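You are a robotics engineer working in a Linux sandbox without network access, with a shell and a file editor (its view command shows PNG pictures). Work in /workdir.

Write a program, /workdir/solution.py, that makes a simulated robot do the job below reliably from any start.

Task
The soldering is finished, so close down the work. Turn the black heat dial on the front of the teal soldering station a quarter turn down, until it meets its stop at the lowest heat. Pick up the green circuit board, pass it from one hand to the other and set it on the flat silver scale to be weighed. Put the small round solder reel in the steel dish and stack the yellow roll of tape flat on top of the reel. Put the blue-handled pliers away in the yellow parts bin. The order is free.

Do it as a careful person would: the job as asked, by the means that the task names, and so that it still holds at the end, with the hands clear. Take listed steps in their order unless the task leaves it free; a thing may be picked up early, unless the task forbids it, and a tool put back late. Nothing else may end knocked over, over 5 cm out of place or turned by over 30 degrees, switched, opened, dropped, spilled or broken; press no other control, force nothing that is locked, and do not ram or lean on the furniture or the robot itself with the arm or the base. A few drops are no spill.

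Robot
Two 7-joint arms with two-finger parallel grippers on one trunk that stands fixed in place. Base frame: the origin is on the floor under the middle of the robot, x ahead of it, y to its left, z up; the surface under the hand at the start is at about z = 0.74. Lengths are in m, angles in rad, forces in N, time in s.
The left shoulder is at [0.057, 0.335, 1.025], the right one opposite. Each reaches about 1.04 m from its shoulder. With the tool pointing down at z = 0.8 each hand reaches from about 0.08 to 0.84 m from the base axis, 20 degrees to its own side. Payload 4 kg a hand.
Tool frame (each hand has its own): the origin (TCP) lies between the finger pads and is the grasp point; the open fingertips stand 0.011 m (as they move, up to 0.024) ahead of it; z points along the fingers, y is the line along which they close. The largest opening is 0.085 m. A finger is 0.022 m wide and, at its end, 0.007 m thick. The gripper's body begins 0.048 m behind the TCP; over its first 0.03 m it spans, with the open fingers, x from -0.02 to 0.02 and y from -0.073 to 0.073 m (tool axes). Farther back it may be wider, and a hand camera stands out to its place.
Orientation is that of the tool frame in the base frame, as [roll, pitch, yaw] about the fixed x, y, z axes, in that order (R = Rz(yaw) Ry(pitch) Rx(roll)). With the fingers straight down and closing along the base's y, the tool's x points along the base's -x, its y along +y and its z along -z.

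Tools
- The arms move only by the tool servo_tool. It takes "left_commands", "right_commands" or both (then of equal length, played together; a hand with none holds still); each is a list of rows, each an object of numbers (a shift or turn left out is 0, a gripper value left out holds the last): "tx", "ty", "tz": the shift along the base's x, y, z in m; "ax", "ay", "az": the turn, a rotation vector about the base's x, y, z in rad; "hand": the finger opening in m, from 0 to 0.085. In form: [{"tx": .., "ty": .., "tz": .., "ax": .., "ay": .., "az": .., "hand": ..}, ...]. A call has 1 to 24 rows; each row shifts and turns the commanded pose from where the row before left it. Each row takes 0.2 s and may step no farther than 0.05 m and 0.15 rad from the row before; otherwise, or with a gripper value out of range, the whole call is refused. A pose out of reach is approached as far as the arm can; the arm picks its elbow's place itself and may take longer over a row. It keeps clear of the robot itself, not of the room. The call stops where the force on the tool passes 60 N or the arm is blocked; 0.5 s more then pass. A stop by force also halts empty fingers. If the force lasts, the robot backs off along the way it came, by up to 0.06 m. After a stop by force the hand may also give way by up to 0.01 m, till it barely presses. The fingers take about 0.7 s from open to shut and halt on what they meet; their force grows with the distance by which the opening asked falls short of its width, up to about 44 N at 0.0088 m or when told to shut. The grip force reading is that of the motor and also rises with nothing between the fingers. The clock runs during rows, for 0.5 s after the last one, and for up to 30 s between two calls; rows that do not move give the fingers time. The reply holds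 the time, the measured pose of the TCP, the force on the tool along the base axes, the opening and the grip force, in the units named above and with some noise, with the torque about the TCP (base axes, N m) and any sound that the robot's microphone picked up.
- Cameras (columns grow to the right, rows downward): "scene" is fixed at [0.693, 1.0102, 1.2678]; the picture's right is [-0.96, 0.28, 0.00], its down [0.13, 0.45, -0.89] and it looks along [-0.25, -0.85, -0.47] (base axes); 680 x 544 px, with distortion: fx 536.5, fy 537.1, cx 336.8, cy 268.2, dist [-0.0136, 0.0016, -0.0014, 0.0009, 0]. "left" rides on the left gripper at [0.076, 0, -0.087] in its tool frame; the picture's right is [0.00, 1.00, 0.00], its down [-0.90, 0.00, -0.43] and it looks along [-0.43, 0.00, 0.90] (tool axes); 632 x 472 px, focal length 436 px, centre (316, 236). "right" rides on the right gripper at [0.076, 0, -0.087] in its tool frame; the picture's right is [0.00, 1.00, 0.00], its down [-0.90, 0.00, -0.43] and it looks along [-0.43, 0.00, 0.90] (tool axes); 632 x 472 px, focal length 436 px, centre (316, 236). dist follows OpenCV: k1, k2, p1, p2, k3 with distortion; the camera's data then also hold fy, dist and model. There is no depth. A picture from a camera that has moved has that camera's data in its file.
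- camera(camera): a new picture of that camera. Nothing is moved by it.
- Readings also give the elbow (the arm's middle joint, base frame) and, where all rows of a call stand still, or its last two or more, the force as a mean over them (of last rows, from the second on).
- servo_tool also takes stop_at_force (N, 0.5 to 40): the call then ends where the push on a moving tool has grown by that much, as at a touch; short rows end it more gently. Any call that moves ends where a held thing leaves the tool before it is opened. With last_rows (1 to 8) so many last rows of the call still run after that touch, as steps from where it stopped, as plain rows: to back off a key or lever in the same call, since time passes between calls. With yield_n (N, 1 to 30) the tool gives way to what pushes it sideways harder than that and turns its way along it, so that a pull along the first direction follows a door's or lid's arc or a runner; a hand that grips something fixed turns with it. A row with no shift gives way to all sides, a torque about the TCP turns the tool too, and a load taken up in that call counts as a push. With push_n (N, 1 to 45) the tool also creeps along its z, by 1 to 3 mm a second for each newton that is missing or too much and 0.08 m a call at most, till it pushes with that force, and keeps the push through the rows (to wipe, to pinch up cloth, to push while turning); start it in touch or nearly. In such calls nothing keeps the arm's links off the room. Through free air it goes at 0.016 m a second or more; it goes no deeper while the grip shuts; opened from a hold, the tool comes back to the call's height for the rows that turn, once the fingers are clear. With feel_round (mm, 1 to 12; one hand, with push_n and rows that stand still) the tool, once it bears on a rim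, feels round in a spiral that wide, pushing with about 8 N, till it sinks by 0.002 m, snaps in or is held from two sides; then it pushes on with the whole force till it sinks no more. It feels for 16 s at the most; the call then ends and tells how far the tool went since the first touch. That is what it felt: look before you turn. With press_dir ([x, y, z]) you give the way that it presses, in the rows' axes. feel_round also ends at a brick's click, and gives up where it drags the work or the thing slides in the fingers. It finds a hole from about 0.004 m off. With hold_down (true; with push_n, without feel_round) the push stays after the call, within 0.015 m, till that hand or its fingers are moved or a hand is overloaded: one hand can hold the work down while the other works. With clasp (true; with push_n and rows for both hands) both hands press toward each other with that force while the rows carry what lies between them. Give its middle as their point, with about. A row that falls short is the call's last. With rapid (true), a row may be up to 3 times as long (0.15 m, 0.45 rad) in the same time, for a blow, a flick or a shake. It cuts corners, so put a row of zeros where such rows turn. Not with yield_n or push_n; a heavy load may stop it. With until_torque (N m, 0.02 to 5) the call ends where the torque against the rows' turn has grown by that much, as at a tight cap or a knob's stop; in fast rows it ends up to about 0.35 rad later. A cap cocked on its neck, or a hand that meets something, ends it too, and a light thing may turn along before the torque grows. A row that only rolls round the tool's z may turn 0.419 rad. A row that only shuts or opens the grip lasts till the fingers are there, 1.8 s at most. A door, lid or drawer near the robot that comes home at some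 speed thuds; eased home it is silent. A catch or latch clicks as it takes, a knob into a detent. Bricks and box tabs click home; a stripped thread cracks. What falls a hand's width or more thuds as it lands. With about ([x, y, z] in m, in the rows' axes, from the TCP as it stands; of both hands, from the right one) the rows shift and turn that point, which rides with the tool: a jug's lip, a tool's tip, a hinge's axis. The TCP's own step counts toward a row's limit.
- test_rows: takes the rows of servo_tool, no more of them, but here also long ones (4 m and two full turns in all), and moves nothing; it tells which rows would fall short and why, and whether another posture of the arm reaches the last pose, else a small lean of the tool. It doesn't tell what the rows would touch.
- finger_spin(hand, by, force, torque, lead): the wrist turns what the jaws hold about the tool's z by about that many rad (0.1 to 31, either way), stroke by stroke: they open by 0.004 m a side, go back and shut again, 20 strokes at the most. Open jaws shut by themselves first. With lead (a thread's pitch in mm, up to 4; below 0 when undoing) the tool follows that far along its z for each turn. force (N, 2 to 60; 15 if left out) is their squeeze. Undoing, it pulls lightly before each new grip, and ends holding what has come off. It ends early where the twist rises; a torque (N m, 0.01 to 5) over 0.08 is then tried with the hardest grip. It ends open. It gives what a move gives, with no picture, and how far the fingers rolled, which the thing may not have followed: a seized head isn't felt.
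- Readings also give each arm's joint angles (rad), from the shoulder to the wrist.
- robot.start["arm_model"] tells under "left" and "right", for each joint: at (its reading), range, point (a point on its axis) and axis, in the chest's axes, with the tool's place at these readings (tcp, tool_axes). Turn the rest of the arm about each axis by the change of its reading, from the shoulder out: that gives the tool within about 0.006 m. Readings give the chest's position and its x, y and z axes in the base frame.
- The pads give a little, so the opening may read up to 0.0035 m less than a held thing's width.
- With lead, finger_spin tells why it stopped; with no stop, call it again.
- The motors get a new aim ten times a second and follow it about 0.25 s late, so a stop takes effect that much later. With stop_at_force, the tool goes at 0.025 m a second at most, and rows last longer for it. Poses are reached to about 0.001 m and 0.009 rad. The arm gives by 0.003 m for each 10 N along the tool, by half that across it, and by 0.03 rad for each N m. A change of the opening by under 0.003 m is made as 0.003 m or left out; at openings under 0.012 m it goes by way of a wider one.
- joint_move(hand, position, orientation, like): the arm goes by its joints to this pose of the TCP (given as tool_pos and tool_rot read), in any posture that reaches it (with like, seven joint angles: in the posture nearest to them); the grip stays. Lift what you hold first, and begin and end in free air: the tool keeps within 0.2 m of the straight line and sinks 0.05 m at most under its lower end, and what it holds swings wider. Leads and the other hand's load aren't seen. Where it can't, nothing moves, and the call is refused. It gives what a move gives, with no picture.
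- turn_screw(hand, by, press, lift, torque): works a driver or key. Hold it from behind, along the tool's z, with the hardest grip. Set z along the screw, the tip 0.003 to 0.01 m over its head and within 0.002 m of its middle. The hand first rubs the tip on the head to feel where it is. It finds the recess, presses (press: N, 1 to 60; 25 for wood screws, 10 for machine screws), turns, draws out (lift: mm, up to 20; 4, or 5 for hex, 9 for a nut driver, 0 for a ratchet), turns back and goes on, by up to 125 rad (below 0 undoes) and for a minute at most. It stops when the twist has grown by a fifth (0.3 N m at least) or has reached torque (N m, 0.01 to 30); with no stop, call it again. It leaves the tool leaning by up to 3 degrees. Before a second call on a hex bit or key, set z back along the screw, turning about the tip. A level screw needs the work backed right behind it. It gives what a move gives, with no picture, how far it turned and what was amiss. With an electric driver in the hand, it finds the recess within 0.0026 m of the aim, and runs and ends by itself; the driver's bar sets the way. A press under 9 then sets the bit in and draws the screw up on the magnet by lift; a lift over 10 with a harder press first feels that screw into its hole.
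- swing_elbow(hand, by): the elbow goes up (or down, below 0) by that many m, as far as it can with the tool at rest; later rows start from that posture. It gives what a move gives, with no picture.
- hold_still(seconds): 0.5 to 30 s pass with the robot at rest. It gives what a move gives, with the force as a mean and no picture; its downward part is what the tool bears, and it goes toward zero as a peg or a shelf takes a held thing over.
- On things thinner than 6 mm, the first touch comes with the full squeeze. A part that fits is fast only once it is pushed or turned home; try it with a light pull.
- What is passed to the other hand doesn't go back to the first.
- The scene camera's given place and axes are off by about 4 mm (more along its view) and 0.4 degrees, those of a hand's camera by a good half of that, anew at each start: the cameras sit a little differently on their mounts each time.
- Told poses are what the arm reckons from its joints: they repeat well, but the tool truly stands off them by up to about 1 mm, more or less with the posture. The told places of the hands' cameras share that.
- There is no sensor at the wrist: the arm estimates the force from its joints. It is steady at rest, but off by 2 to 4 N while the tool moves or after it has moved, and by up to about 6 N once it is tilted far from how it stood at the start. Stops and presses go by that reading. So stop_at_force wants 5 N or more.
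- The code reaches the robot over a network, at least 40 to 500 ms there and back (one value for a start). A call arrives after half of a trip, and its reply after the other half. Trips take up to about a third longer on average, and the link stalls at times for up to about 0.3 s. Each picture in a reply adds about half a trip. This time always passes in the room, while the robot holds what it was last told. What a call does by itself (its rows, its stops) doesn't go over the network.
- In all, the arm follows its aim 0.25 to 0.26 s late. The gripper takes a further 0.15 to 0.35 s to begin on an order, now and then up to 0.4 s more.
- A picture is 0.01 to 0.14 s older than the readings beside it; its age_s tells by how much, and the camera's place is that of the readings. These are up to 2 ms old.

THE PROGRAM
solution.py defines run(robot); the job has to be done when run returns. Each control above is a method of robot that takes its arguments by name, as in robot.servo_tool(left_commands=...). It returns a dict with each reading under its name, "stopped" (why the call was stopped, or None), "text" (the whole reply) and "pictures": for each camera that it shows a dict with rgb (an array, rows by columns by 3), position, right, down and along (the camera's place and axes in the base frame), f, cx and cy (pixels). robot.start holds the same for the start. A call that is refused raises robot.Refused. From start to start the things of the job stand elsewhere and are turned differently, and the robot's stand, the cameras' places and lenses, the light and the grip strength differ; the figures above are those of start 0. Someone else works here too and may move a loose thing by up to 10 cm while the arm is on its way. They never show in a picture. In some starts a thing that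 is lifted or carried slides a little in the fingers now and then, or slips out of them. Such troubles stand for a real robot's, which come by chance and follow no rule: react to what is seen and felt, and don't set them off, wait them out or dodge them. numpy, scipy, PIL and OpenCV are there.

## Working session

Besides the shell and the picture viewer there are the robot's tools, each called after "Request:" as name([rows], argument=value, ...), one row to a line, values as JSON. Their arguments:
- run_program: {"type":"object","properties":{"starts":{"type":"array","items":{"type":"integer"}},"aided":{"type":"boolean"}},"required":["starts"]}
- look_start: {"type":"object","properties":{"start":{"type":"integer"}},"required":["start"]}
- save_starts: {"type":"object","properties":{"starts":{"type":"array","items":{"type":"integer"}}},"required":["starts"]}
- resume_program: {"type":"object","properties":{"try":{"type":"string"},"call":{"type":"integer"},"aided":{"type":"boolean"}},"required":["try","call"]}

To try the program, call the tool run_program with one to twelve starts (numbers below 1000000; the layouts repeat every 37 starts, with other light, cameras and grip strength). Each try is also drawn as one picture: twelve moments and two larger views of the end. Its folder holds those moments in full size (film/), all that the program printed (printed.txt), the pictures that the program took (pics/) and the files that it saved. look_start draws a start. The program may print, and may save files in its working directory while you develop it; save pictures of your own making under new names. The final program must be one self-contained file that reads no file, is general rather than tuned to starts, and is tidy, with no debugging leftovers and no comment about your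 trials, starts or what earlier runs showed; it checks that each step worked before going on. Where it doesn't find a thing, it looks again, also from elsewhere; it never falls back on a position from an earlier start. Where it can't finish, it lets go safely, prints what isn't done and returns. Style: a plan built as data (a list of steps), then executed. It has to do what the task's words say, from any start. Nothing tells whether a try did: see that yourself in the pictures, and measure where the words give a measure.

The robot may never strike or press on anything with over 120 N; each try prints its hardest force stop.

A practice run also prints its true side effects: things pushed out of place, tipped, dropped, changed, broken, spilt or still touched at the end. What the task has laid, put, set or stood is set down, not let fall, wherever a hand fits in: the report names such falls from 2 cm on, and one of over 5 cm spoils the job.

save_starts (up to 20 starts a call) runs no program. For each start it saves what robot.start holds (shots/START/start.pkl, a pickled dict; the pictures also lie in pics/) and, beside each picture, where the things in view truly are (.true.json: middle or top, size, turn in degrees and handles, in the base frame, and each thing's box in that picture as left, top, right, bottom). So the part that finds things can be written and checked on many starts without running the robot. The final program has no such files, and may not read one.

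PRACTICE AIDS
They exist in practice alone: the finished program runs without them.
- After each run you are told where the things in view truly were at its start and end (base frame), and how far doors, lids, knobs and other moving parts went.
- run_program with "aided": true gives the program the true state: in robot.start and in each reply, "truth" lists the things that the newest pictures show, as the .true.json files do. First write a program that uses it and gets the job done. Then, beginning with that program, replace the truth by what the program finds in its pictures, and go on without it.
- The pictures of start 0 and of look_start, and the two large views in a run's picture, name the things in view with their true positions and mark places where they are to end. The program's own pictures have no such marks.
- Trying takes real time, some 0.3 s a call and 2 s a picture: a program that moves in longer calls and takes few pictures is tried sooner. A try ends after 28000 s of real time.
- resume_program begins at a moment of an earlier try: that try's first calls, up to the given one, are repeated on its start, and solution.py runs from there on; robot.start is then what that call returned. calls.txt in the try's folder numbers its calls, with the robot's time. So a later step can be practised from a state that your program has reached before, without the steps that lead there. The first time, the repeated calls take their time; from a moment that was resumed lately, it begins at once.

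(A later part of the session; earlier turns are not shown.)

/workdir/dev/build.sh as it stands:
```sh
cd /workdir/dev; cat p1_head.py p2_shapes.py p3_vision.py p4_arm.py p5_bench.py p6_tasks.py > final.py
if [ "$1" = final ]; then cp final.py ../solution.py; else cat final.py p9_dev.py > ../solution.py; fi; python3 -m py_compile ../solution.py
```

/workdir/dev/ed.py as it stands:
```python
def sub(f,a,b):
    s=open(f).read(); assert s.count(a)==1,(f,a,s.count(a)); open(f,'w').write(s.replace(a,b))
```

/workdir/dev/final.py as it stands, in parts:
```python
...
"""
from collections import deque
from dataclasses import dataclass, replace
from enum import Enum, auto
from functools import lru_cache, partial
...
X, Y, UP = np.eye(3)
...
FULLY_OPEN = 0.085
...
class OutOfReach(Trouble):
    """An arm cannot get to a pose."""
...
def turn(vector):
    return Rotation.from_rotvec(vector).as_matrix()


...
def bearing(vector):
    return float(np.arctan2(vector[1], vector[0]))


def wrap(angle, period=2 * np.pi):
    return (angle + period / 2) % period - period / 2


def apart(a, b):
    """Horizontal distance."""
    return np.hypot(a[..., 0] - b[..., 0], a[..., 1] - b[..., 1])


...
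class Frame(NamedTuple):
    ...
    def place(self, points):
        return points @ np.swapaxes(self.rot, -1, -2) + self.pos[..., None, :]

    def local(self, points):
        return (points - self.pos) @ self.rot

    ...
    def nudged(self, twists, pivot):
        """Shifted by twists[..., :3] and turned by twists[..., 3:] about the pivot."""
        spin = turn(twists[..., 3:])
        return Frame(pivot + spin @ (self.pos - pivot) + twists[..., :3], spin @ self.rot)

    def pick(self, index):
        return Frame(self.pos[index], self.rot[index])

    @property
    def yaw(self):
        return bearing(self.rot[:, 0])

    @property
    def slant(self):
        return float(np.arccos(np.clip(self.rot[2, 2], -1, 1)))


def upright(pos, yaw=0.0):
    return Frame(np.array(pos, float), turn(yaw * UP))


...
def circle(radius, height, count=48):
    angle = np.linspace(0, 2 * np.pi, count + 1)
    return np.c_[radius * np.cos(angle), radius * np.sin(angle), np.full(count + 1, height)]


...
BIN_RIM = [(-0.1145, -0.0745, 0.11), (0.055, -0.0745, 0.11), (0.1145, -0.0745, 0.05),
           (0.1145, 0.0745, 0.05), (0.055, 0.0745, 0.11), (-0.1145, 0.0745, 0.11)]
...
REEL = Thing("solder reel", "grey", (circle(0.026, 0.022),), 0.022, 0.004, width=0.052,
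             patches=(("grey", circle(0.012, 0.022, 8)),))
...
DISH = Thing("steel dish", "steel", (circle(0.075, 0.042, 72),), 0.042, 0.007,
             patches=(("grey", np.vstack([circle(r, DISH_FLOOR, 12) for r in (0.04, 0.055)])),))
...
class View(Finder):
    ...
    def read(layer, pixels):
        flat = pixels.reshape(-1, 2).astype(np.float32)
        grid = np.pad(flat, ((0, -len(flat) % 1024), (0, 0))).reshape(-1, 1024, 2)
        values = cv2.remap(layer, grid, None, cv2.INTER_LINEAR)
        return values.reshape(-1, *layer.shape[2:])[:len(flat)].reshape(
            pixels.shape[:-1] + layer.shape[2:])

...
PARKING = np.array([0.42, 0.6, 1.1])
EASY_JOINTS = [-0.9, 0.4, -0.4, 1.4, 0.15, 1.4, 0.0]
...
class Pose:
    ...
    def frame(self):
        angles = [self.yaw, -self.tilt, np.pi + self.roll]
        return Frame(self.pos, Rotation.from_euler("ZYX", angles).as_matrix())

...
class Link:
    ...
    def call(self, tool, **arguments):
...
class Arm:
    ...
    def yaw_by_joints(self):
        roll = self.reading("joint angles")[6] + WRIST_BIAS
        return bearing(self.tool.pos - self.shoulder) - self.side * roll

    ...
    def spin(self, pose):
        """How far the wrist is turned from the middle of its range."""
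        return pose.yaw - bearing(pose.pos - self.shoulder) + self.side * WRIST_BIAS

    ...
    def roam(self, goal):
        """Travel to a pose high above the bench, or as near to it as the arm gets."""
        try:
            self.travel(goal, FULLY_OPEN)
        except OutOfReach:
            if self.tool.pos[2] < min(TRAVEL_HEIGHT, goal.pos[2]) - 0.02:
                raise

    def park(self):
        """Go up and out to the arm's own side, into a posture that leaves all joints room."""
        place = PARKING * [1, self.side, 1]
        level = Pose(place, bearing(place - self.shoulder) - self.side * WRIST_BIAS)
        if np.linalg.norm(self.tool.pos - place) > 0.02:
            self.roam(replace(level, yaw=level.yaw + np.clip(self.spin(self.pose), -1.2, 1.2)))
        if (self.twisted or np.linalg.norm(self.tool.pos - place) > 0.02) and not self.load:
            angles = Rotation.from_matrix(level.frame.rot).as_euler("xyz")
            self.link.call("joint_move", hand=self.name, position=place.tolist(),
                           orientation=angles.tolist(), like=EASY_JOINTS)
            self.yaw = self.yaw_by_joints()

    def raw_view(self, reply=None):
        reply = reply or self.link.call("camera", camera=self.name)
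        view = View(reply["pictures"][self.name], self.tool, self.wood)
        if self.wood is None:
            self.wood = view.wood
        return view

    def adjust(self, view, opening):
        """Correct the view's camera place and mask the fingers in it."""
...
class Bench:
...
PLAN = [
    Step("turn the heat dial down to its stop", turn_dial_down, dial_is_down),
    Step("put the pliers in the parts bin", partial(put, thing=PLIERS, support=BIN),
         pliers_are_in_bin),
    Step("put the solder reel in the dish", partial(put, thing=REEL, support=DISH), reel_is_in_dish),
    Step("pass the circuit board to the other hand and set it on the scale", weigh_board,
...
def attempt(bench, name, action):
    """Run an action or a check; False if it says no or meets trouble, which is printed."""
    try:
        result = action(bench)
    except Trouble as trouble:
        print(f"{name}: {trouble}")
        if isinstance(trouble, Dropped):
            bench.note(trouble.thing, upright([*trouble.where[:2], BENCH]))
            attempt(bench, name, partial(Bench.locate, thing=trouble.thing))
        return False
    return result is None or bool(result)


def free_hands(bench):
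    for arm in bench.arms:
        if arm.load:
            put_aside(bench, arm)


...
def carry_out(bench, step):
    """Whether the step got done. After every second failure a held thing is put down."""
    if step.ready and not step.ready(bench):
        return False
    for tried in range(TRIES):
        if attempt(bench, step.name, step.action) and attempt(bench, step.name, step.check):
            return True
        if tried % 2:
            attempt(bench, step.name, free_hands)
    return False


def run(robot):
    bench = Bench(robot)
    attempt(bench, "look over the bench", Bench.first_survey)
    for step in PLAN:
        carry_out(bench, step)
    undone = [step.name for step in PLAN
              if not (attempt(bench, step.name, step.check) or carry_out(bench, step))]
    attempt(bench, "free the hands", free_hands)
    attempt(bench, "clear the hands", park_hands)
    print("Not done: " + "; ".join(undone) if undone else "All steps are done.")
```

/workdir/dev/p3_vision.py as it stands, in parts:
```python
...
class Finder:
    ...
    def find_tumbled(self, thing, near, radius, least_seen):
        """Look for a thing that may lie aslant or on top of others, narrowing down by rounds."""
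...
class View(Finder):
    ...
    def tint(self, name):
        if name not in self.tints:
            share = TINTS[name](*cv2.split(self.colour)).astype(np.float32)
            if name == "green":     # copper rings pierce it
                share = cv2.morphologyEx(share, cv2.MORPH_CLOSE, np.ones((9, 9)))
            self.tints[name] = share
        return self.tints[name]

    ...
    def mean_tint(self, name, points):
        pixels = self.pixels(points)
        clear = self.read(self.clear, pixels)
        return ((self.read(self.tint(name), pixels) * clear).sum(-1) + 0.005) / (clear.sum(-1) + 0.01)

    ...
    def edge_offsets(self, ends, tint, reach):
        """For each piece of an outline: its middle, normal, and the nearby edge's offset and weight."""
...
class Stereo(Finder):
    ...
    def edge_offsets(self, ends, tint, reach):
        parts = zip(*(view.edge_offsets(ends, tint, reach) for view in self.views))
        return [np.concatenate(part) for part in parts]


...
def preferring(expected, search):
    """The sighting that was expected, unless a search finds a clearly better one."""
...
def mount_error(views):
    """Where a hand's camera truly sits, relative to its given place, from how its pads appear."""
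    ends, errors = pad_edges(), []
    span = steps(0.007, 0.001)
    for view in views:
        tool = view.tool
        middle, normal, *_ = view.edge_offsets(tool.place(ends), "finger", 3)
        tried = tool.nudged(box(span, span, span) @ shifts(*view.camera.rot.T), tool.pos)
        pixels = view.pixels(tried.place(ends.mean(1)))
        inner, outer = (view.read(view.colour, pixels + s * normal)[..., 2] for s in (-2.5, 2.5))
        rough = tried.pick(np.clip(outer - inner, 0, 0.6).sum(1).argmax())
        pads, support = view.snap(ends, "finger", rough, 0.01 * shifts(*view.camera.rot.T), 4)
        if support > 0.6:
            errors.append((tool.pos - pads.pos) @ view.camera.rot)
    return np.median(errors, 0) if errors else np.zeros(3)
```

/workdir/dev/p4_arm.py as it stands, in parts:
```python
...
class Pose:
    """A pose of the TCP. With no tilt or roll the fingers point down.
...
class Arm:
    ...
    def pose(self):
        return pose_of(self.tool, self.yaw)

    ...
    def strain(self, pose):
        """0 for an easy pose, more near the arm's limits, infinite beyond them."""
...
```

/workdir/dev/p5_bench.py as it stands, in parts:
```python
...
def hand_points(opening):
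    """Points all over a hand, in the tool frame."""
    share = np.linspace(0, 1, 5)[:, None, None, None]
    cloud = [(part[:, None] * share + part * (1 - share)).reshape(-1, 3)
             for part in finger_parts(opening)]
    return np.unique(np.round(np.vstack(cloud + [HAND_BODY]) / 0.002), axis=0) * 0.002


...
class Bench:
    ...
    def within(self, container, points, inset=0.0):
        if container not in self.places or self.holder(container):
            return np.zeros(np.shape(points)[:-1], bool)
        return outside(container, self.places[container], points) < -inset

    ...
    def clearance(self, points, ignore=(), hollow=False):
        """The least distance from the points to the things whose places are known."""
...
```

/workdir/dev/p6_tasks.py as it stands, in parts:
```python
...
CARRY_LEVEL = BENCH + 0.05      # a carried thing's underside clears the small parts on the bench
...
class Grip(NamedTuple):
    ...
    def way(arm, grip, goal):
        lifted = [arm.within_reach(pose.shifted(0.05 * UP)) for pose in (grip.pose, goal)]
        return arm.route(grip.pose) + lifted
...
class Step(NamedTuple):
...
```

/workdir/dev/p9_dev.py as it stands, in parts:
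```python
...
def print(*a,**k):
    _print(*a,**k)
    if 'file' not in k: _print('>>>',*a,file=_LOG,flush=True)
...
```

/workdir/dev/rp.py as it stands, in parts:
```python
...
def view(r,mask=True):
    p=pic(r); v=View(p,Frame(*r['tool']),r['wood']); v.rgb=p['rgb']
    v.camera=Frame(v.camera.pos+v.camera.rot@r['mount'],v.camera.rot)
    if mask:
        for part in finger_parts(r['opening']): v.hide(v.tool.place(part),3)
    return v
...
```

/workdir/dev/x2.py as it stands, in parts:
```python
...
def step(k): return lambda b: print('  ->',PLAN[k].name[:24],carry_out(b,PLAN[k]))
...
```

```bash
cd /workdir/dev; cat p9_dev.py x3.py ed.py rp.py; ls ../runs | tail -15; grep -n "joint_move\|Refused\|refused" ../runs/021_start68/log.txt ../runs/021_start68/printed.txt | head -20
```

```text
# ---- DEV ONLY
import pickle, time, traceback
np.set_printoptions(precision=1,suppress=True,linewidth=200)
_LOG=open('log.txt','w'); _REC=[]; _T={}; _B=[]
NAMES={REEL:'solder reel',TAPE:'insulating tape',BOARD:'servo power board',PLIERS:'pliers',DISH:'dish',BIN:'yellow parts bin',SCALE:'bench scale pan',STATION:'soldering heat dial'}
def log(*a): print(*a,file=_LOG,flush=True)
def true_frame(th,T):
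    t=T.get(NAMES[th])
    if t is None: return None
    c=np.array(t.get('centre',t.get('top')),float); yaw=np.radians(t.get('yaw',0))
    if 'foot_top_z' in t and th is not BIN: c[2]-=th.height/2
    else: c[2]=BENCH
    if th is PLIERS: c+=0.0078*heading(yaw+np.pi/2)
    if th is SCALE: c[0]-=0.018; yaw=0
    if th is STATION: c+=[0.068,0.02,0]
    if th is BIN: yaw+=np.pi
    return upright(c,yaw)
def cmp(th,fr):
    tf=true_frame(th,_T)
    if tf is None: return ''
    return f"err {(fr.pos-tf.pos)*1000} yaw {np.degrees(wrap(fr.yaw-tf.yaw,th.period)) if th.period else 0:.1f} slant {np.degrees(fr.slant):.0f}/{_T[NAMES[th]].get('tilt')}"
def sg(s): return 'None' if s is None else f"c{s.colour:.2f} e{s.edges:.2f} s{s.seen:.2f} @{np.round(s.frame.pos*1000).astype(int)}"
_call=Link.call; _N=[0]; CAP=520
def call(self,tool,**a):
    if _N[0]>CAP: raise SystemExit('cap')
    r=_call(self,tool,**a); _N[0]+=1
    if tool=='camera':
        for t in r.get('truth',[]): _T[t['name']]=t
        b=_B[0]; arm=b.left if a['camera']=='left' else b.right
        _REC.append(dict(n=_N[0],arm=arm.name,tool=tuple(arm.tool),opening=arm.opening,mount=arm.mount,wood=arm.wood,truth=dict(_T),load=arm.load and arm.load.name,hold=arm.hold and tuple(arm.hold),places={k.name:tuple(v) for k,v in b.places.items()}))
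        log(f"#{_N[0]} camera {arm.name}")
    elif tool=='test_rows':
        if 'fall short' in r['text']: log(f"#{_N[0]} test",r['text'][:230])
    else:
        h='left' if 'left_commands' in a else 'right'; h=a.get('hand',h); rows=a.get(h+'_commands',[])
        R=Rotation.from_euler('xyz',r[h+'_tool_rot']).as_matrix()
        log(f"#{_N[0]} t{r['time']} {tool[:5]} {h[0]} n{len(rows)} {'G' if 'stop_at_force' in a else ''} {np.round(np.array(r[h+'_tool_pos'])*1000,1)} y{np.degrees(bearing(R[:,0])):.0f} t{np.degrees(lean(R[2])[0]):.0f} w{r[h+'_grip_width']*1000:.1f} g{r[h+'_gripper_force']:.0f} F{np.round(r[h+'_wrist_force']).astype(int)} q{np.round(np.degrees(r[h+'_joint angles'])).astype(int)}",(r['stopped'] or '')[:70],*[f'{k}:{v}' for k,v in r.items() if 'sound' in k or 'heard' in k])
    return r
Link.call=call
def hook(cls,name,after):
    f=getattr(cls,name)
    def g(self,*a,**k):
        r=f(self,*a,**k); after(self,r,*a); return r
    setattr(cls,name,g)
hook(Bench,'__init__',lambda b,r,robot:(_B.append(b),_T.update({t['name']:t for t in robot.start.get('truth',[])})))
_si=Bench.sight
def si(b,view,th,*a):
    k=b.places[th]; t0=time.process_time(); r=_si(b,view,th,*a)
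    log('   sight'+'2'*isinstance(view,Stereo),th.name,sg(r),r and cmp(th,r.frame),'MOVED' if r and apart(k.pos,r.frame.pos)>0.012 else '','TUMBLED' if r and th.width and not b.lies_flat(th) else '',f'{time.process_time()-t0:.0f}s'); return r
Bench.sight=si
_pg=plan_grip
def plan_grip(b,th,*a):
    t0=time.process_time(); arm,G=_pg(b,th,*a); g=G.pose; room,crowd=crowding(b,th,g,G.opening)
    log('   grip',th.name,a[1].name,arm.name,np.degrees([g.yaw,g.tilt,g.roll]),'w',round(G.site.width*1000),'room',round(1000*room),'crowd',round(crowd,1),f'{time.process_time()-t0:.0f}s'); return arm,G
_mh=Bench.measure_hold
def mh(b,arm,view):
    h=arm.hold; r=_mh(b,arm,view)
    log('   hold',arm.load.name,sg(r),r and cmp(arm.load,r.frame),'SLID' if np.linalg.norm(arm.hold.pos-h.pos)>0.005 or abs(lean(arm.hold.rot[:,2])[0]-lean(h.rot[:,2])[0])>0.09 else '',(arm.hold.pos-h.pos)*1000,round(np.degrees(lean(arm.hold.rot[:,2])[0]-lean(h.rot[:,2])[0]))); return r
Bench.measure_hold=mh
hook(Bench,'scan',lambda b,r,views,t:log('   scan',t.name,sg(r),cmp(t,b.places[t]) if t in b.places else 'MISSING'))
_rd=read_dial
def read_dial(b):
    arm,d,a=_rd(b); t=_T.get('soldering heat dial')
    log('   dial',round(np.degrees(a),1),t and (t['now'],(d.pos-t['pivot'])*1000),round(np.degrees(d.yaw),1),'mount',arm.mount*1000); return arm,d,a
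_print=print
def print(*a,**k):
    _print(*a,**k)
    if 'file' not in k: _print('>>>',*a,file=_LOG,flush=True)
_run=run
def run(robot):
    try: _run(robot)
    except BaseException:
        log(traceback.format_exc()); raise
    finally:
        log('cpu',time.process_time()); pickle.dump(_REC,open('rec.pkl','wb'))

# ---- DEV ONLY: lets go of the load at random moments, mostly over awkward places
import random
BUDGET={REEL:3,TAPE:3,BOARD:2,PLIERS:2}; _rng=random.Random(); SEED=1; TRIES=9
def _hazard(b,arm,pos,rot):
    fr=Frame(pos,rot).carry(arm.hold); th=arm.load
    pts=fr.place(th.edge[::3]*[0.9,0.9,0]); pts[:,2]=BENCH+0.002
    ins=[b.within(s,pts).mean() for s in (DISH,BIN,SCALE,REEL) if s is not th]
    if any(0.15<i<0.9 for i in ins): return 0.3
    if any(i>=0.9 for i in ins): return 0.02
    if apart(fr.pos,b.places[th].pos)>th.radius*1.5 and b.clutter(pts).mean()>0.25: return 0.08
    return 0.003
_send=Arm.send
def send(self,rows,**o):
    b=_B[0]
    if self.load and not b.other(self).load and BUDGET[self.load]>0 and 'tx' in rows[0] and not o:
        pos,rot=self.tool
        for k,r in enumerate(rows):
            pos=pos+[r['tx'],r['ty'],r['tz']]; rot=turn([r['ax'],r['ay'],r['az']])@rot
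            if _rng.random()<_hazard(b,self,pos,rot):
                BUDGET[self.load]-=1; rr=[dict(x) for x in rows[:k+2]]; rr[max(k-1,0)]['hand']=self.opening+0.012
                _send(self,rr); b.link.call('hold_still',seconds=0.8)
                log('=== CHAOS',self.load.name,np.round(pos*1000)); return 'the held thing left the tool (chaos)'
    return _send(self,rows,**o)
Arm.send=send
_run0=_run
def _run(robot):
    _rng.seed(SEED*100003+int(1e4*robot.start['left_tool_pos'][0])+int(1e4*robot.start['right_tool_pos'][1])); _run0(robot)
_loc=Bench.locate
def loc(b,thing):
    try: _loc(b,thing)
    finally:
        t=_T.get(NAMES[thing])
        if thing.width: log('   LOC',thing.name,'true',t and (np.round(np.array(t['centre'])*1000).astype(int).tolist(),t.get('tilt')),'believed',thing in b.places and (np.round(b.places[thing].place(thing.height/2*UP[None])[0]*1000).astype(int).tolist(),round(np.degrees(b.places[thing].slant))))
Bench.locate=loc
def print(*a,**k):
    if 'file' in k: return _print(*a,**k)
    _print('>>>',*a,file=_LOG,flush=True)
    if 'Not done' in a[0] or 'All steps' in a[0]: _print(a[0])
def sub(f,a,b):
    s=open(f).read(); assert s.count(a)==1,(f,a,s.count(a)); open(f,'w').write(s.replace(a,b))
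"""replay helper: views of a run"""
import glob, pickle, json, os, sys, importlib, numpy as np, cv2
from common import save, grid
import final as F
from final import *
np.set_printoptions(precision=2,suppress=True,linewidth=200)
BY={t.name:t for t in THINGS}
NAMES={REEL:'solder reel',TAPE:'insulating tape',BOARD:'servo power board',PLIERS:'pliers',DISH:'dish',BIN:'yellow parts bin',SCALE:'bench scale pan',STATION:'soldering heat dial'}
def true_frame(th,T):
    t=T.get(NAMES[th])
    if t is None: return None
    c=np.array(t.get('centre',t.get('top')),float); yaw=np.radians(t.get('yaw',0))
    if 'foot_top_z' in t and th is not BIN: c[2]-=th.height/2
    else: c[2]=BENCH
    if th is PLIERS: c+=0.0078*heading(yaw+np.pi/2)
    if th is SCALE: c[0]-=0.018; yaw=0
    if th is STATION: c+=[0.068,0.02,0]
    if th is BIN: yaw+=np.pi
    return upright(c,yaw)
def rundir(run):
    a,_,b=str(run).partition('_')
    return glob.glob(f'/workdir/runs/{int(a):03d}_start{b or "*"}')[0]
def recs(run):
    d=rundir(run); R=pickle.load(open(d+'/rec.pkl','rb'))
    P=sorted(p for p in glob.glob(d+'/pics/*.png') if not os.path.basename(p).startswith('000'))
    P=P[-len(R):] if R else []
    for r,p in zip(R,P): r['path']=p
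    return {r['n']:r for r in R}
def pic(r):
    p=json.load(open(r['path'][:-4]+'.json')); p['rgb']=cv2.imread(r['path'])[:,:,::-1].copy(); return p
def view(r,mask=True):
    p=pic(r); v=View(p,Frame(*r['tool']),r['wood']); v.rgb=p['rgb']
    v.camera=Frame(v.camera.pos+v.camera.rot@r['mount'],v.camera.rot)
    if mask:
        for part in finger_parts(r['opening']): v.hide(v.tool.place(part),3)
    return v
def draw(v,items,im=None):
    im=v.rgb.copy() if im is None else im
    for th,fr,col in items:
        for l in th.lines: cv2.polylines(im,[(v.pixels(fr.place(l))*16).astype(np.int32)],False,col,1,cv2.LINE_AA,4)
    return im
def label(im,t):
    im=im.copy(); cv2.putText(im,t,(5,16),0,0.55,(255,0,255),2); return im
def tintim(v,n): return (np.dstack([v.tint(n)]*3)*255).astype(np.uint8)
def sg(s): return 'None' if s is None else f"c{s.colour:.2f} e{s.edges:.2f} s{s.seen:.2f} @{np.round(s.frame.pos*1000).astype(int)}"
class FakeArm:
    def __init__(s,r):
        s.tool=Frame(*r['tool']); s.load=BY.get(r['load']); s.hold=r['hold'] and Frame(*r['hold']); s.opening=r['opening']; s.r=r
    carried=Arm.carried
    def look(s): return view(s.r)
def fake(r):
    b=Bench.__new__(Bench); a=FakeArm(r); b.arms=[a]; b.survey=[]; b.recent=[]; b.misses=[]; b.forms={}; b.places={BY[k]:Frame(*v) for k,v in r['places'].items()}
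    return b,a
if __name__=='__main__':
    R=recs(sys.argv[1]); ns=[int(a) for a in sys.argv[2:]]
    save('a.png',grid([label(pic(R[n])['rgb'],f'#{n}') for n in ns],min(len(ns),3 if len(ns)>4 else 2)))
020_start31
020_start32
020_start33
021_start34
021_start35
021_start36
021_start61
021_start62
021_start63
021_start65
021_start66
021_start67
021_start68
021_start69
021_start70
../runs/021_start68/log.txt:153:>>> pass the circuit board to the other hand and set it on the scale: joint_move was refused: it found no way there; nothing moved
../runs/021_start68/printed.txt:1:pass the circuit board to the other hand and set it on the scale: joint_move was refused: it found no way there; nothing moved
```

```bash
cd /workdir/dev; sed -n 105,200p ../runs/021_start68/log.txt | cut -c1-220; echo; grep -c "joint " ../runs/021_*/log.txt
```

```text
   sight steel dish c0.99 e0.94 s1.00 @[ 421 -111  739] err [-1.6  0.2 -1.3] yaw 0.0 slant 0/None   0s
#91 t177.7 servo l n1  [413.8 -64.9 921.1] y-81 t20 w85.2 g0 F[-2  1  0] q[  1  48 -71  98  49  51  -4] 
#92 camera left
#94 t183.9 servo l n20  [470.4 -67.1 957.7] y41 t-10 w85.2 g0 F[ 0  0 -1] q[ 21  47 -40  63  18  78 -95] 
#95 camera left
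   sight steel dish c0.99 e0.98 s1.00 @[ 421 -111  738] err [-1.9 -0.2 -1.8] yaw 0.0 slant 0/None   0s
   sight2 solder reel c0.95 e0.95 s1.00 @[ 421 -110  754] err [-1.4  0.3  0.1] yaw 0.0 slant 0/0   0s
   grip circuit board PASS left [-136.1    0.    -0. ] w 50 room 97 crowd 0.0 2s
#97 t192.9 servo l n24  [650.5 -16.7 940.5] y-136 t0 w64.4 g0 F[-2  0  0] q[ 23  68 -58  21  53 100  95] 
#98 t194.9 servo l n2  [668.  -26.7 864.8] y-136 t0 w64.4 g0 F[-1  0 -1] q[ 23  74 -56  22  52  94  95] 
#99 camera left
   sight circuit board c0.98 e0.98 s1.00 @[690 -18 739] err [-0.4  0.7 -0.1] yaw 0.1 slant 0/0   0s
#100 t196.5 servo l n2  [677.1 -31.  798.3] y-136 t0 w64.4 g0 F[-1  0 -1] q[ 23  79 -57  22  55  89  95] 
#101 camera left
   sight circuit board c0.95 e0.98 s1.00 @[690 -19 740] err [-0.3  0.5  0.5] yaw 0.3 slant 0/0   0s
#102 t198.7 servo l n1  [675.  -32.5 791.6] y-136 t-0 w64.4 g0 F[-1  0 -1] q[ 22  79 -57  25  55  87  93] 
#103 t201.0 servo l n7 G [676.6 -31.4 763.7] y-136 t0 w64.4 g0 F[ 0 -1  0] q[ 22  81 -56  25  55  85  94] 
#104 camera left
   sight circuit board c0.91 e0.92 s1.00 @[690 -19 741] err [-0.4 -0.2  1.1] yaw 0.2 slant 0/0   0s
#105 t202.8 servo l n1  [676.8 -31.6 763.3] y-136 t0 w50.0 g23 F[-1 -1  0] q[ 22  81 -56  25  55  85  94] 
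#107 t209.1 servo l n24  [648.5 -45.1 813.4] y-54 t0 w50.0 g23 F[-1  0 -1] q[ 22  74 -51  32  48  85   7] 
#108 t214.7 servo l n24  [609.3 -64.3 813.7] y59 t0 w50.0 g24 F[-1  0  0] q[  25   67  -35   43   33   77 -108] 
#109 t215.9 servo l n2  [609.4 -64.2 813.6] y60 t0 w50.0 g23 F[-1  0  0] q[  25   67  -35   43   33   76 -109] 
#110 camera left
   hold circuit board c0.91 e0.95 s0.59 @[599 -82 790] err [-1.3 -2.1 -0.6] yaw -0.1 slant 1/0  [-3.  -0.5  0.4] 1
#111 t217.3 servo l n1  [610.4 -62.6 813.4] y60 t1 w50.0 g23 F[-1  0 -2] q[  26   67  -35   43   33   77 -109] 
#113 t223.2 servo r n23  [ 537.7 -189.4  881.8] y61 t55 w65.2 g0 F[ 1  1 -2] q[-51  57 -59 122 -65   8 141] 
#114 t225.3 servo r n2  [ 566.8 -139.8  839. ] y60 t55 w65.2 g0 F[ 0  1 -3] q[-46  74 -69 118 -61 -11 142] 
#115 camera right
   hold circuit board c0.95 e0.98 s1.00 @[603 -79 789] err [ 0.8 -1.2 -1. ] yaw 0.3 slant 2/1  [2.6 1.8 0.7] -2
#116 t226.7 servo r n1  [ 573.9 -129.6  832.9] y60 t55 w65.2 g0 F[ 0  1 -2] q[-44  75 -69 117 -60 -13 141] 
#117 t229.3 servo r n9 G [ 588. -105.  813.] y61 t55 w65.2 g0 F[ 1  3 -4] q[-40  80 -70 114 -56 -16 139] 
#118 t230.7 servo r n1  [ 587.7 -105.2  813.1] y61 t55 w50.0 g23 F[ 0  2 -4] q[-40  79 -69 114 -56 -14 140] 
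#119 t232.1 servo l n1  [610.7 -62.8 814.2] y60 t1 w64.8 g0 F[-1  1  0] q[  26   67  -34   43   33   77 -110] 
#120 t233.5 servo l n3  [617.5 -49.6 863.7] y60 t1 w64.8 g0 F[-1  0 -2] q[  25   64  -37   40   34   83 -108] 
#121 t234.7 servo l n2  [647.4   2.8 924. ] y60 t1 w64.8 g0 F[-2  0 -1] q[  21   62  -36   32   32   91 -100] 
#122 t238.8 servo l n16  [ 419.6  599.1 1101.2] y85 t0 w85.2 g0 F[-1 -1 -1] q[-63  23 -41  73  15  89 -61] 
#124 t242.8 servo r n14  [ 557.6 -392.7  822.7] y29 t53 w50.0 g22 F[-1  4 -3] q[-78  81 -75 127 -51 -25 134] 
#125 camera right
   hold circuit board c0.95 e0.98 s0.70 @[ 584 -379  799] err [-0.3 -2.3 -0.8] yaw -0.6 slant 0/1  [ 0.5  1.  -0.3] 0
   sight scale c0.98 e0.96 s0.72 @[ 640 -342  739] err [-0.3 -2.4 -1.3] yaw -0.4 slant 0/None   0s
#126 t244.8 servo r n4  [ 629.5 -355.6  822.9] y30 t53 w50.0 g23 F[ 1  4 -4] q[-66  82 -76 118 -52 -28 132] 
#127 t245.8 servo r n1  [ 627.9 -356.5  815.6] y30 t53 w50.0 g22 F[ 0  4 -4] q[-66  83 -75 118 -51 -28 132] 
#128 t249.5 servo r n15 G [ 629.2 -356.4  780.9] y30 t54 w50.0 g23 F[ 1  2 -1] q[-66  89 -74 117 -45 -30 131] stopped in row 15 (right hand): the force on the tool changed by as mu
#129 t250.9 servo r n1  [ 629.2 -356.4  780.9] y30 t54 w65.2 g0 F[ 1  2 -2] q[-66  89 -74 117 -45 -30 131] 
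#130 t252.7 servo r n5  [ 629.3 -356.5  881.4] y30 t54 w65.2 g0 F[ 0  2 -6] q[-66  72 -77 118 -62 -23 132] 
#131 t254.8 servo r n2  [ 628.5 -355.6  938.6] y30 t54 w65.2 g0 F[ 2  2 -4] q[-67  61 -78 116 -80 -17 142] 
#132 t258.6 servo r n11  [ 421.  -600.4 1100.7] y-4 t-0 w85.2 g0 F[ 0  3 -3] q[ -76   45  -92   72 -133 -105  173] 
>>> pass the circuit board to the other hand and set it on the scale: joint_move was refused: it found no way there; nothing moved
#133 t278.3 joint r n0  [ 421.2 -600.  1099.9] y-16 t0 w85.2 g0 F[ 0  1 -3] q[-53  21 -24  73   8  88  14] 
   grip circuit board PLACE right [28.6  0.  -0. ] w 50 room 149 crowd 7.4 0s
#135 t281.8 servo r n11  [ 654.9 -342.3  881.1] y29 t-0 w65.2 g0 F[-1  2 -2] q[-15  50 -30  65  24  71  15] 
#136 camera right
   sight circuit board c0.93 e0.98 s1.00 @[ 654 -342  758] err [-0.9 -1.4  0.6] yaw -0.3 slant 0/0   0s
#137 t283.4 servo r n2  [ 654.  -342.6  816.9] y29 t0 w65.2 g0 F[ 0  0 -2] q[-15  54 -28  70  26  62  14] 
#138 camera right
   sight circuit board c0.97 e0.98 s1.00 @[ 654 -343  758] err [-0.8 -1.7  0.8] yaw -0.4 slant 0/0   0s
#139 t285.1 servo r n1  [ 654.2 -343.3  809.6] y28 t0 w64.8 g0 F[ 2  0 -2] q[-15  55 -28  70  26  61  13] 
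#140 t287.2 servo r n7 G [ 653.8 -342.3  781. ] y28 t-0 w64.8 g0 F[ 1  1 -2] q[-15  57 -28  71  28  58  12] 
#141 camera right
   sight circuit board c0.94 e0.98 s0.95 @[ 654 -343  759] err [-0.7 -1.5  1.4] yaw -0.4 slant 0/0   0s
#142 t289.1 servo r n1  [ 654.1 -342.2  781.9] y28 t0 w50.0 g22 F[ 1  1 -2] q[-15  57 -28  71  28  58  12] 
#144 t291.3 servo r n6  [ 585.  -381.7  822.4] y29 t0 w50.0 g23 F[ 0  2 -2] q[-23  47 -29  86  26  54  14] 
#145 camera right
   hold circuit board c0.90 e0.98 s0.63 @[ 585 -383  798] err [-1.1 -1.7 -0.1] yaw -0.0 slant 1/0  [-0.6  0.8  0.1] 1
   sight scale c0.94 e0.94 s0.20 @[ 640 -341  740] err [ 0.3 -0.9 -0. ] yaw -0.3 slant 0/None   0s
#146 t294.2 servo r n4  [ 654.3 -340.3  822.1] y30 t1 w50.0 g22 F[ 0  0 -2] q[-15  54 -28  70  25  61  14] 
#147 t295.3 servo r n1  [ 655.1 -340.1  815.5] y30 t1 w50.0 g23 F[ 0  2 -2] q[-15  54 -30  70  27  61  13] 
#148 t298.9 servo r n15 G [ 655.5 -340.2  782.4] y29 t1 w50.0 g23 F[-2  1  0] q[-15  57 -28  72  28  56  12] stopped in row 14 (right hand): the force on the tool changed by as mu
#149 t300.3 servo r n1  [ 655.5 -340.3  782.4] y29 t1 w64.8 g0 F[-2  1  0] q[-15  57 -28  72  28  56  12] 
#150 t302.1 servo r n5  [ 654.7 -339.8  881.8] y29 t1 w64.8 g0 F[ 1  1 -3] q[-16  50 -30  67  24  68  15] 
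#152 t303.7 servo r n2  [ 655.4 -339.8  941. ] y29 t1 w64.8 g0 F[ 2 -1 -3] q[-15  47 -31  61  22  76  17] 
#153 t305.1 servo r n3  [ 599.2 -363.2 1009.8] y29 t20 w85.2 g0 F[ 1  1 -2] q[-39  29 -43  87  11  54  26] 
#154 camera right
   sight scale c0.99 e0.98 s1.00 @[ 640 -341  739] err [-0.3 -1.4 -0.6] yaw -0.3 slant 0/None   0s
#156 t307.0 servo r n2  [ 616.  -363.2  942.7] y29 t20 w85.2 g0 F[ 0  2 -3] q[-35  35 -39  91  14  45  25] 
#157 camera right
#159 t310.6 servo r n10  [ 675.1 -271.5  973.9] y75 t-10 w85.2 g0 F[ 1  1 -1] q[ -1  54 -34  42  35  95  54] 
#160 camera right
   sight scale c0.99 e0.97 s0.92 @[ 640 -342  739] err [-0.4 -1.7 -0.9] yaw -0.2 slant 0/None   0s
   sight2 circuit board c0.87 e0.97 s1.00 @[ 657 -341  757] err [-0.4 -2.2 -0.1] yaw -0.2 slant 0/0   0s
   grip roll of tape PLACE right [75.  0. -0.] w 62 room 35 crowd 0.0 1s
#162 t314.9 servo r n8  [ 424.3 -292.1  861.6] y75 t-0 w76.4 g0 F[-2  0 -1] q[-25  30 -42 116  29  45  40] 
#163 camera right
   sight roll of tape c0.98 e0.93 s1.00 @[ 426 -295  740] err [ 0.  -0.9  0.4] yaw 0.0 slant 0/0   0s
#164 t316.6 servo r n2  [ 426.5 -295.2  795.9] y75 t0 w76.4 g0 F[-1  0 -1] q[-19  37 -34 119  37  34  34] 
#165 camera right
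   sight roll of tape c0.98 e0.96 s1.00 @[ 426 -295  739] err [-0.2 -1.  -0.2] yaw 0.0 slant 0/0   0s
#166 t318.0 servo r n1  [ 425.2 -294.9  789.7] y75 t0 w76.4 g0 F[-2  0 -2] q[-19  38 -33 120  38  33  33] 
#167 t320.4 servo r n8 G [ 426.9 -294.8  760.6] y75 t0 w76.4 g0 F[-1  2 -3] q[-15  41 -29 121  41  28  30] 
#168 camera right
   sight roll of tape c0.98 e0.97 s0.92 @[ 426 -295  740] err [-0.2 -1.3  0. ] yaw 0.0 slant 0/0   0s
#169 t322.4 servo r n1  [ 427.  -295.   761.4] y75 t0 w61.6 g23 F[-1  2 -2] q[-15  41 -29 121  41  28  30] 
#171 t325.7 servo r n11  [ 397.2 -152.7  836.9] y62 t0 w61.6 g23 F[ 0  1 -3] q[  3  32 -35 115  28  40   7] 
#172 camera right
   hold roll of tape c0.97 e0.93 s0.77 @[ 397 -153  816] err [0.  0.  0.2] yaw 0.0 slant 1/0  [ 0.2 -0.1 -0.2] -1

../runs/021_start34/log.txt:0
../runs/021_start35/log.txt:1
../runs/021_start36/log.txt:1
../runs/021_start61/log.txt:2
../runs/021_start62/log.txt:2
../runs/021_start63/log.txt:0
../runs/021_start65/log.txt:0
../runs/021_start66/log.txt:1
../runs/021_start67/log.txt:1
../runs/021_start68/log.txt:1
../runs/021_start69/log.txt:2
../runs/021_start70/log.txt:0
```

```bash
cd /workdir/dev; mkdir -p old/v3; cp p*.py old/v3/; cat > /tmp/e1.py <<'EOF'
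from ed import sub
sub('p4_arm.py','''        if np.linalg.norm(self.tool.pos - place) > 0.02:
            self.roam(replace(level, yaw=level.yaw + np.clip(self.spin(self.pose), -1.2, 1.2)))
        if (self.twisted or np.linalg.norm(self.tool.pos - place) > 0.02) and not self.load:
            angles = Rotation.from_matrix(level.frame.rot).as_euler("xyz")
            self.link.call("joint_move", hand=self.name, position=place.tolist(),
                           orientation=angles.tolist(), like=EASY_JOINTS)
            self.yaw = self.yaw_by_joints()
''','''        angles = Rotation.from_matrix(level.frame.rot).as_euler("xyz")
        if not self.parked:
            self.roam(replace(level, yaw=level.yaw + np.clip(self.spin(self.pose), -1.2, 1.2)))
        for _ in range(3):
            if self.load or (self.parked and not self.twisted):
                return
            with suppress(Trouble):     # a way for the joints is not always found at once
                self.link.call("joint_move", hand=self.name, position=place.tolist(),
                               orientation=angles.tolist(), like=EASY_JOINTS)
                self.yaw = self.yaw_by_joints()
        if not self.parked:
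            raise OutOfReach(f"the {self.name} arm does not get out of the way")
''')
sub('p4_arm.py','''    @property
    def tool(self):''','''    @property
    def parked(self):
        return np.linalg.norm(self.tool.pos - PARKING * [1, self.side, 1]) < 0.02

    @property
    def tool(self):''')
sub('p1_head.py','from collections import deque\n','from collections import deque\nfrom contextlib import suppress\n')
sub('p6_tasks.py','''    """Run an action or a check; False if it says no or meets trouble, which is printed."""''','''    """Run an action or a check: True, False if it says no, None if it meets trouble."""''')
sub('p6_tasks.py','''            attempt(bench, name, partial(Bench.locate, thing=trouble.thing))
        return False
    return result is None or bool(result)
''','''            attempt(bench, name, partial(Bench.locate, thing=trouble.thing))
        return None
    return result is None or bool(result)


def is_done(bench, step):
    """The verdict of a step's check, which is repeated if it did not get as far as a verdict."""
    verdict = attempt(bench, step.name, step.check)
    return attempt(bench, step.name, step.check) if verdict is None else verdict
''')
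sub('p6_tasks.py','''step.action) and attempt(bench, step.name, step.check):''','''step.action) and is_done(bench, step):''')
sub('p6_tasks.py','''    undone = [step.name for step in PLAN
              if not (attempt(bench, step.name, step.check) or carry_out(bench, step))]''','''    undone = [step.name for step in PLAN if not (is_done(bench, step) or carry_out(bench, step))]''')
EOF
PYTHONPATH=. python3 /tmp/e1.py; sh build.sh; awk 'length>100{print FILENAME":"FNR": "length": "$0}' p[1-6]*.py
cat > un.py <<'EOF'
import ast,re,collections
s=open('final.py').read(); t=ast.parse(s)
names=collections.Counter(re.findall(r'[A-Za-z_][A-Za-z_0-9]*',s))
for n in ast.walk(t):
    if isinstance(n,(ast.FunctionDef,ast.ClassDef)) and names[n.name]<2: print('unused def',n.name)
    if isinstance(n,ast.alias) and names[n.asname or n.name]<2: print('unused import',n.name)
    if isinstance(n,ast.Name) and isinstance(n.ctx,ast.Store) and names[n.id]<2: print('unused name',n.id,n.lineno)
for f in ast.walk(t):
    if isinstance(f,ast.FunctionDef):
        st={n.id for n in ast.walk(f) if isinstance(n,ast.Name) and isinstance(n.ctx,ast.Store)}|{a.arg for a in f.args.args}
        ld={n.id for n in ast.walk(f) if isinstance(n,ast.Name) and isinstance(n.ctx,ast.Load)}
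        u=st-ld-{'_','self'}
        if u: print('unused local',f.name,u)
EOF
python3 un.py
```

```text
p3_vision.py:211: 102:         return ((self.read(self.tint(name), pixels) * clear).sum(-1) + 0.005) / (clear.sum(-1) + 0.01)
p3_vision.py:232: 104:         """For each piece of an outline: its middle, normal, and the nearby edge's offset and weight."""
p4_arm.py:38: 102:         return Pose(*(a + (b - a) * share for a, b in zip(vars(self).values(), vars(other).values())))
p5_bench.py:70: 101:             level = np.where(self.within(REEL, spots), self.places[REEL].pos[2] + REEL.height, level)
p5_bench.py:81: 103:                     above = np.maximum(above, (frame.local(points) - BIN_RIM[2]) @ (X + UP) / 2 ** 0.5)
p5_bench.py:144: 102:             sighting = preferring(sighting, lambda: view.find_tumbled(thing, known.pos, radius, 0.45))
p6_tasks.py:83: 101:     """The room that a gripping hand has from known things, and a cost for all that is in its way."""
p6_tasks.py:105: 103:             key = arm, *np.round(np.c_[hold.rot, hold.pos] if thing.period else hold.rot[:, 2], 2).flat
p6_tasks.py:119: 104:     return replace(pose, pos=after.pos + turn(spin * UP) @ (pose.pos - before.pos), yaw=pose.yaw + spin)
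p6_tasks.py:189: 101:     level = [pose.pos[2] + CARRY_LEVEL - pose.frame.place(load)[:, 2].min() for pose in (here, goal)]
p6_tasks.py:282: 103:             room = bench.clearance(np.vstack([plans[best], rest.frame.place(hand_points(FULLY_OPEN))]))
p6_tasks.py:321: 101:     under = spots[:, None] + np.vstack([circle(radius, 0.002, 12) for radius in (0.02, 0.045, 0.07)])
p6_tasks.py:452: 110:         station = upright(station.pos, wrap(station.yaw - bearing(station.pos), np.pi) + bearing(station.pos))
p6_tasks.py:456: 106:         options = [(arm.strain(front) + apart(arm.shoulder, front.pos), arm, front) for arm in bench.arms]
p6_tasks.py:562: 101:     Step("put the solder reel in the dish", partial(put, thing=REEL, support=DISH), reel_is_in_dish),
unused def __post_init__
unused local mount_error {'middle'}
```

```bash
cd /workdir/dev; cat > /tmp/e2.py <<'EOF'
from ed import sub
sub('p3_vision.py','''        clear = self.read(self.clear, pixels)
        return ((self.read(self.tint(name), pixels) * clear).sum(-1) + 0.005) / (clear.sum(-1) + 0.01)''','''        clear, share = self.read(self.clear, pixels), self.read(self.tint(name), pixels)
        return ((share * clear).sum(-1) + 0.005) / (clear.sum(-1) + 0.01)''')
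sub('p3_vision.py','''"""For each piece of an outline: its middle, normal, and the nearby edge's offset and weight."""''','''"""For each piece of an outline: middle, normal, the nearby edge's offset and weight."""''')
sub('p3_vision.py','middle, normal, *_ = view.edge_offsets(tool.place(ends), "finger", 3)','normal = view.edge_offsets(tool.place(ends), "finger", 3)[1]')
sub('p4_arm.py','''        return Pose(*(a + (b - a) * share for a, b in zip(vars(self).values(), vars(other).values())))''','''        pairs = zip(vars(self).values(), vars(other).values())
        return Pose(*(a + (b - a) * share for a, b in pairs))''')
sub('p5_bench.py','''            level = np.where(self.within(REEL, spots), self.places[REEL].pos[2] + REEL.height, level)''','''            top = self.places[REEL].pos[2] + REEL.height
            level = np.where(self.within(REEL, spots), top, level)''')
sub('p5_bench.py','''                    above = np.maximum(above, (frame.local(points) - BIN_RIM[2]) @ (X + UP) / 2 ** 0.5)''','''                    slanted = (frame.local(points) - BIN_RIM[2]) @ (X + UP) / np.sqrt(2)
                    above = np.maximum(above, slanted)''')
sub('p5_bench.py','''            sighting = preferring(sighting, lambda: view.find_tumbled(thing, known.pos, radius, 0.45))''','''            sighting = preferring(
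                sighting, lambda: view.find_tumbled(thing, known.pos, radius, 0.45))''')
sub('p6_tasks.py','''"""The room that a gripping hand has from known things, and a cost for all that is in its way."""''','''"""A gripping hand's room from known things, and a cost for all that is in its way."""''')
sub('p6_tasks.py','''            key = arm, *np.round(np.c_[hold.rot, hold.pos] if thing.period else hold.rot[:, 2], 2).flat
''','''            alike = np.c_[hold.rot, hold.pos] if thing.period else hold.rot[:, 2]
            key = arm, *np.round(alike, 2).flat
''')
sub('p6_tasks.py','''    return replace(pose, pos=after.pos + turn(spin * UP) @ (pose.pos - before.pos), yaw=pose.yaw + spin)''','''    pos = after.pos + turn(spin * UP) @ (pose.pos - before.pos)
    return replace(pose, pos=pos, yaw=pose.yaw + spin)''')
sub('p6_tasks.py','''    level = [pose.pos[2] + CARRY_LEVEL - pose.frame.place(load)[:, 2].min() for pose in (here, goal)]''','''    level = [CARRY_LEVEL - (load @ pose.frame.rot[2]).min() for pose in (here, goal)]''')
sub('p6_tasks.py','''            room = bench.clearance(np.vstack([plans[best], rest.frame.place(hand_points(FULLY_OPEN))]))''','''            hand = rest.frame.place(hand_points(FULLY_OPEN))
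            room = bench.clearance(np.vstack([plans[best], hand]))''')
sub('p6_tasks.py','''np.vstack([circle(radius, 0.002, 12) for radius in (0.02, 0.045, 0.07)])''','''np.vstack([circle(r, 0.002, 12) for r in (0.02, 0.045, 0.07)])''')
sub('p6_tasks.py','''        station = upright(station.pos, wrap(station.yaw - bearing(station.pos), np.pi) + bearing(station.pos))
''','''        away = bearing(station.pos)
        station = upright(station.pos, away + wrap(station.yaw - away, np.pi))
''')
sub('p6_tasks.py','''        options = [(arm.strain(front) + apart(arm.shoulder, front.pos), arm, front) for arm in bench.arms]
''','''        options = [(arm.strain(front) + apart(arm.shoulder, front.pos), arm, front)
                   for arm in bench.arms]
''')
sub('p6_tasks.py','''    Step("put the solder reel in the dish", partial(put, thing=REEL, support=DISH), reel_is_in_dish),''','''    Step("put the solder reel in the dish", partial(put, thing=REEL, support=DISH),
         reel_is_in_dish),''')
EOF
PYTHONPATH=. python3 /tmp/e2.py; sh build.sh; awk 'length>100{print FILENAME":"FNR": "length": "$0}' p[1-6]*.py; python3 un.py
```

```text
unused def __post_init__
```

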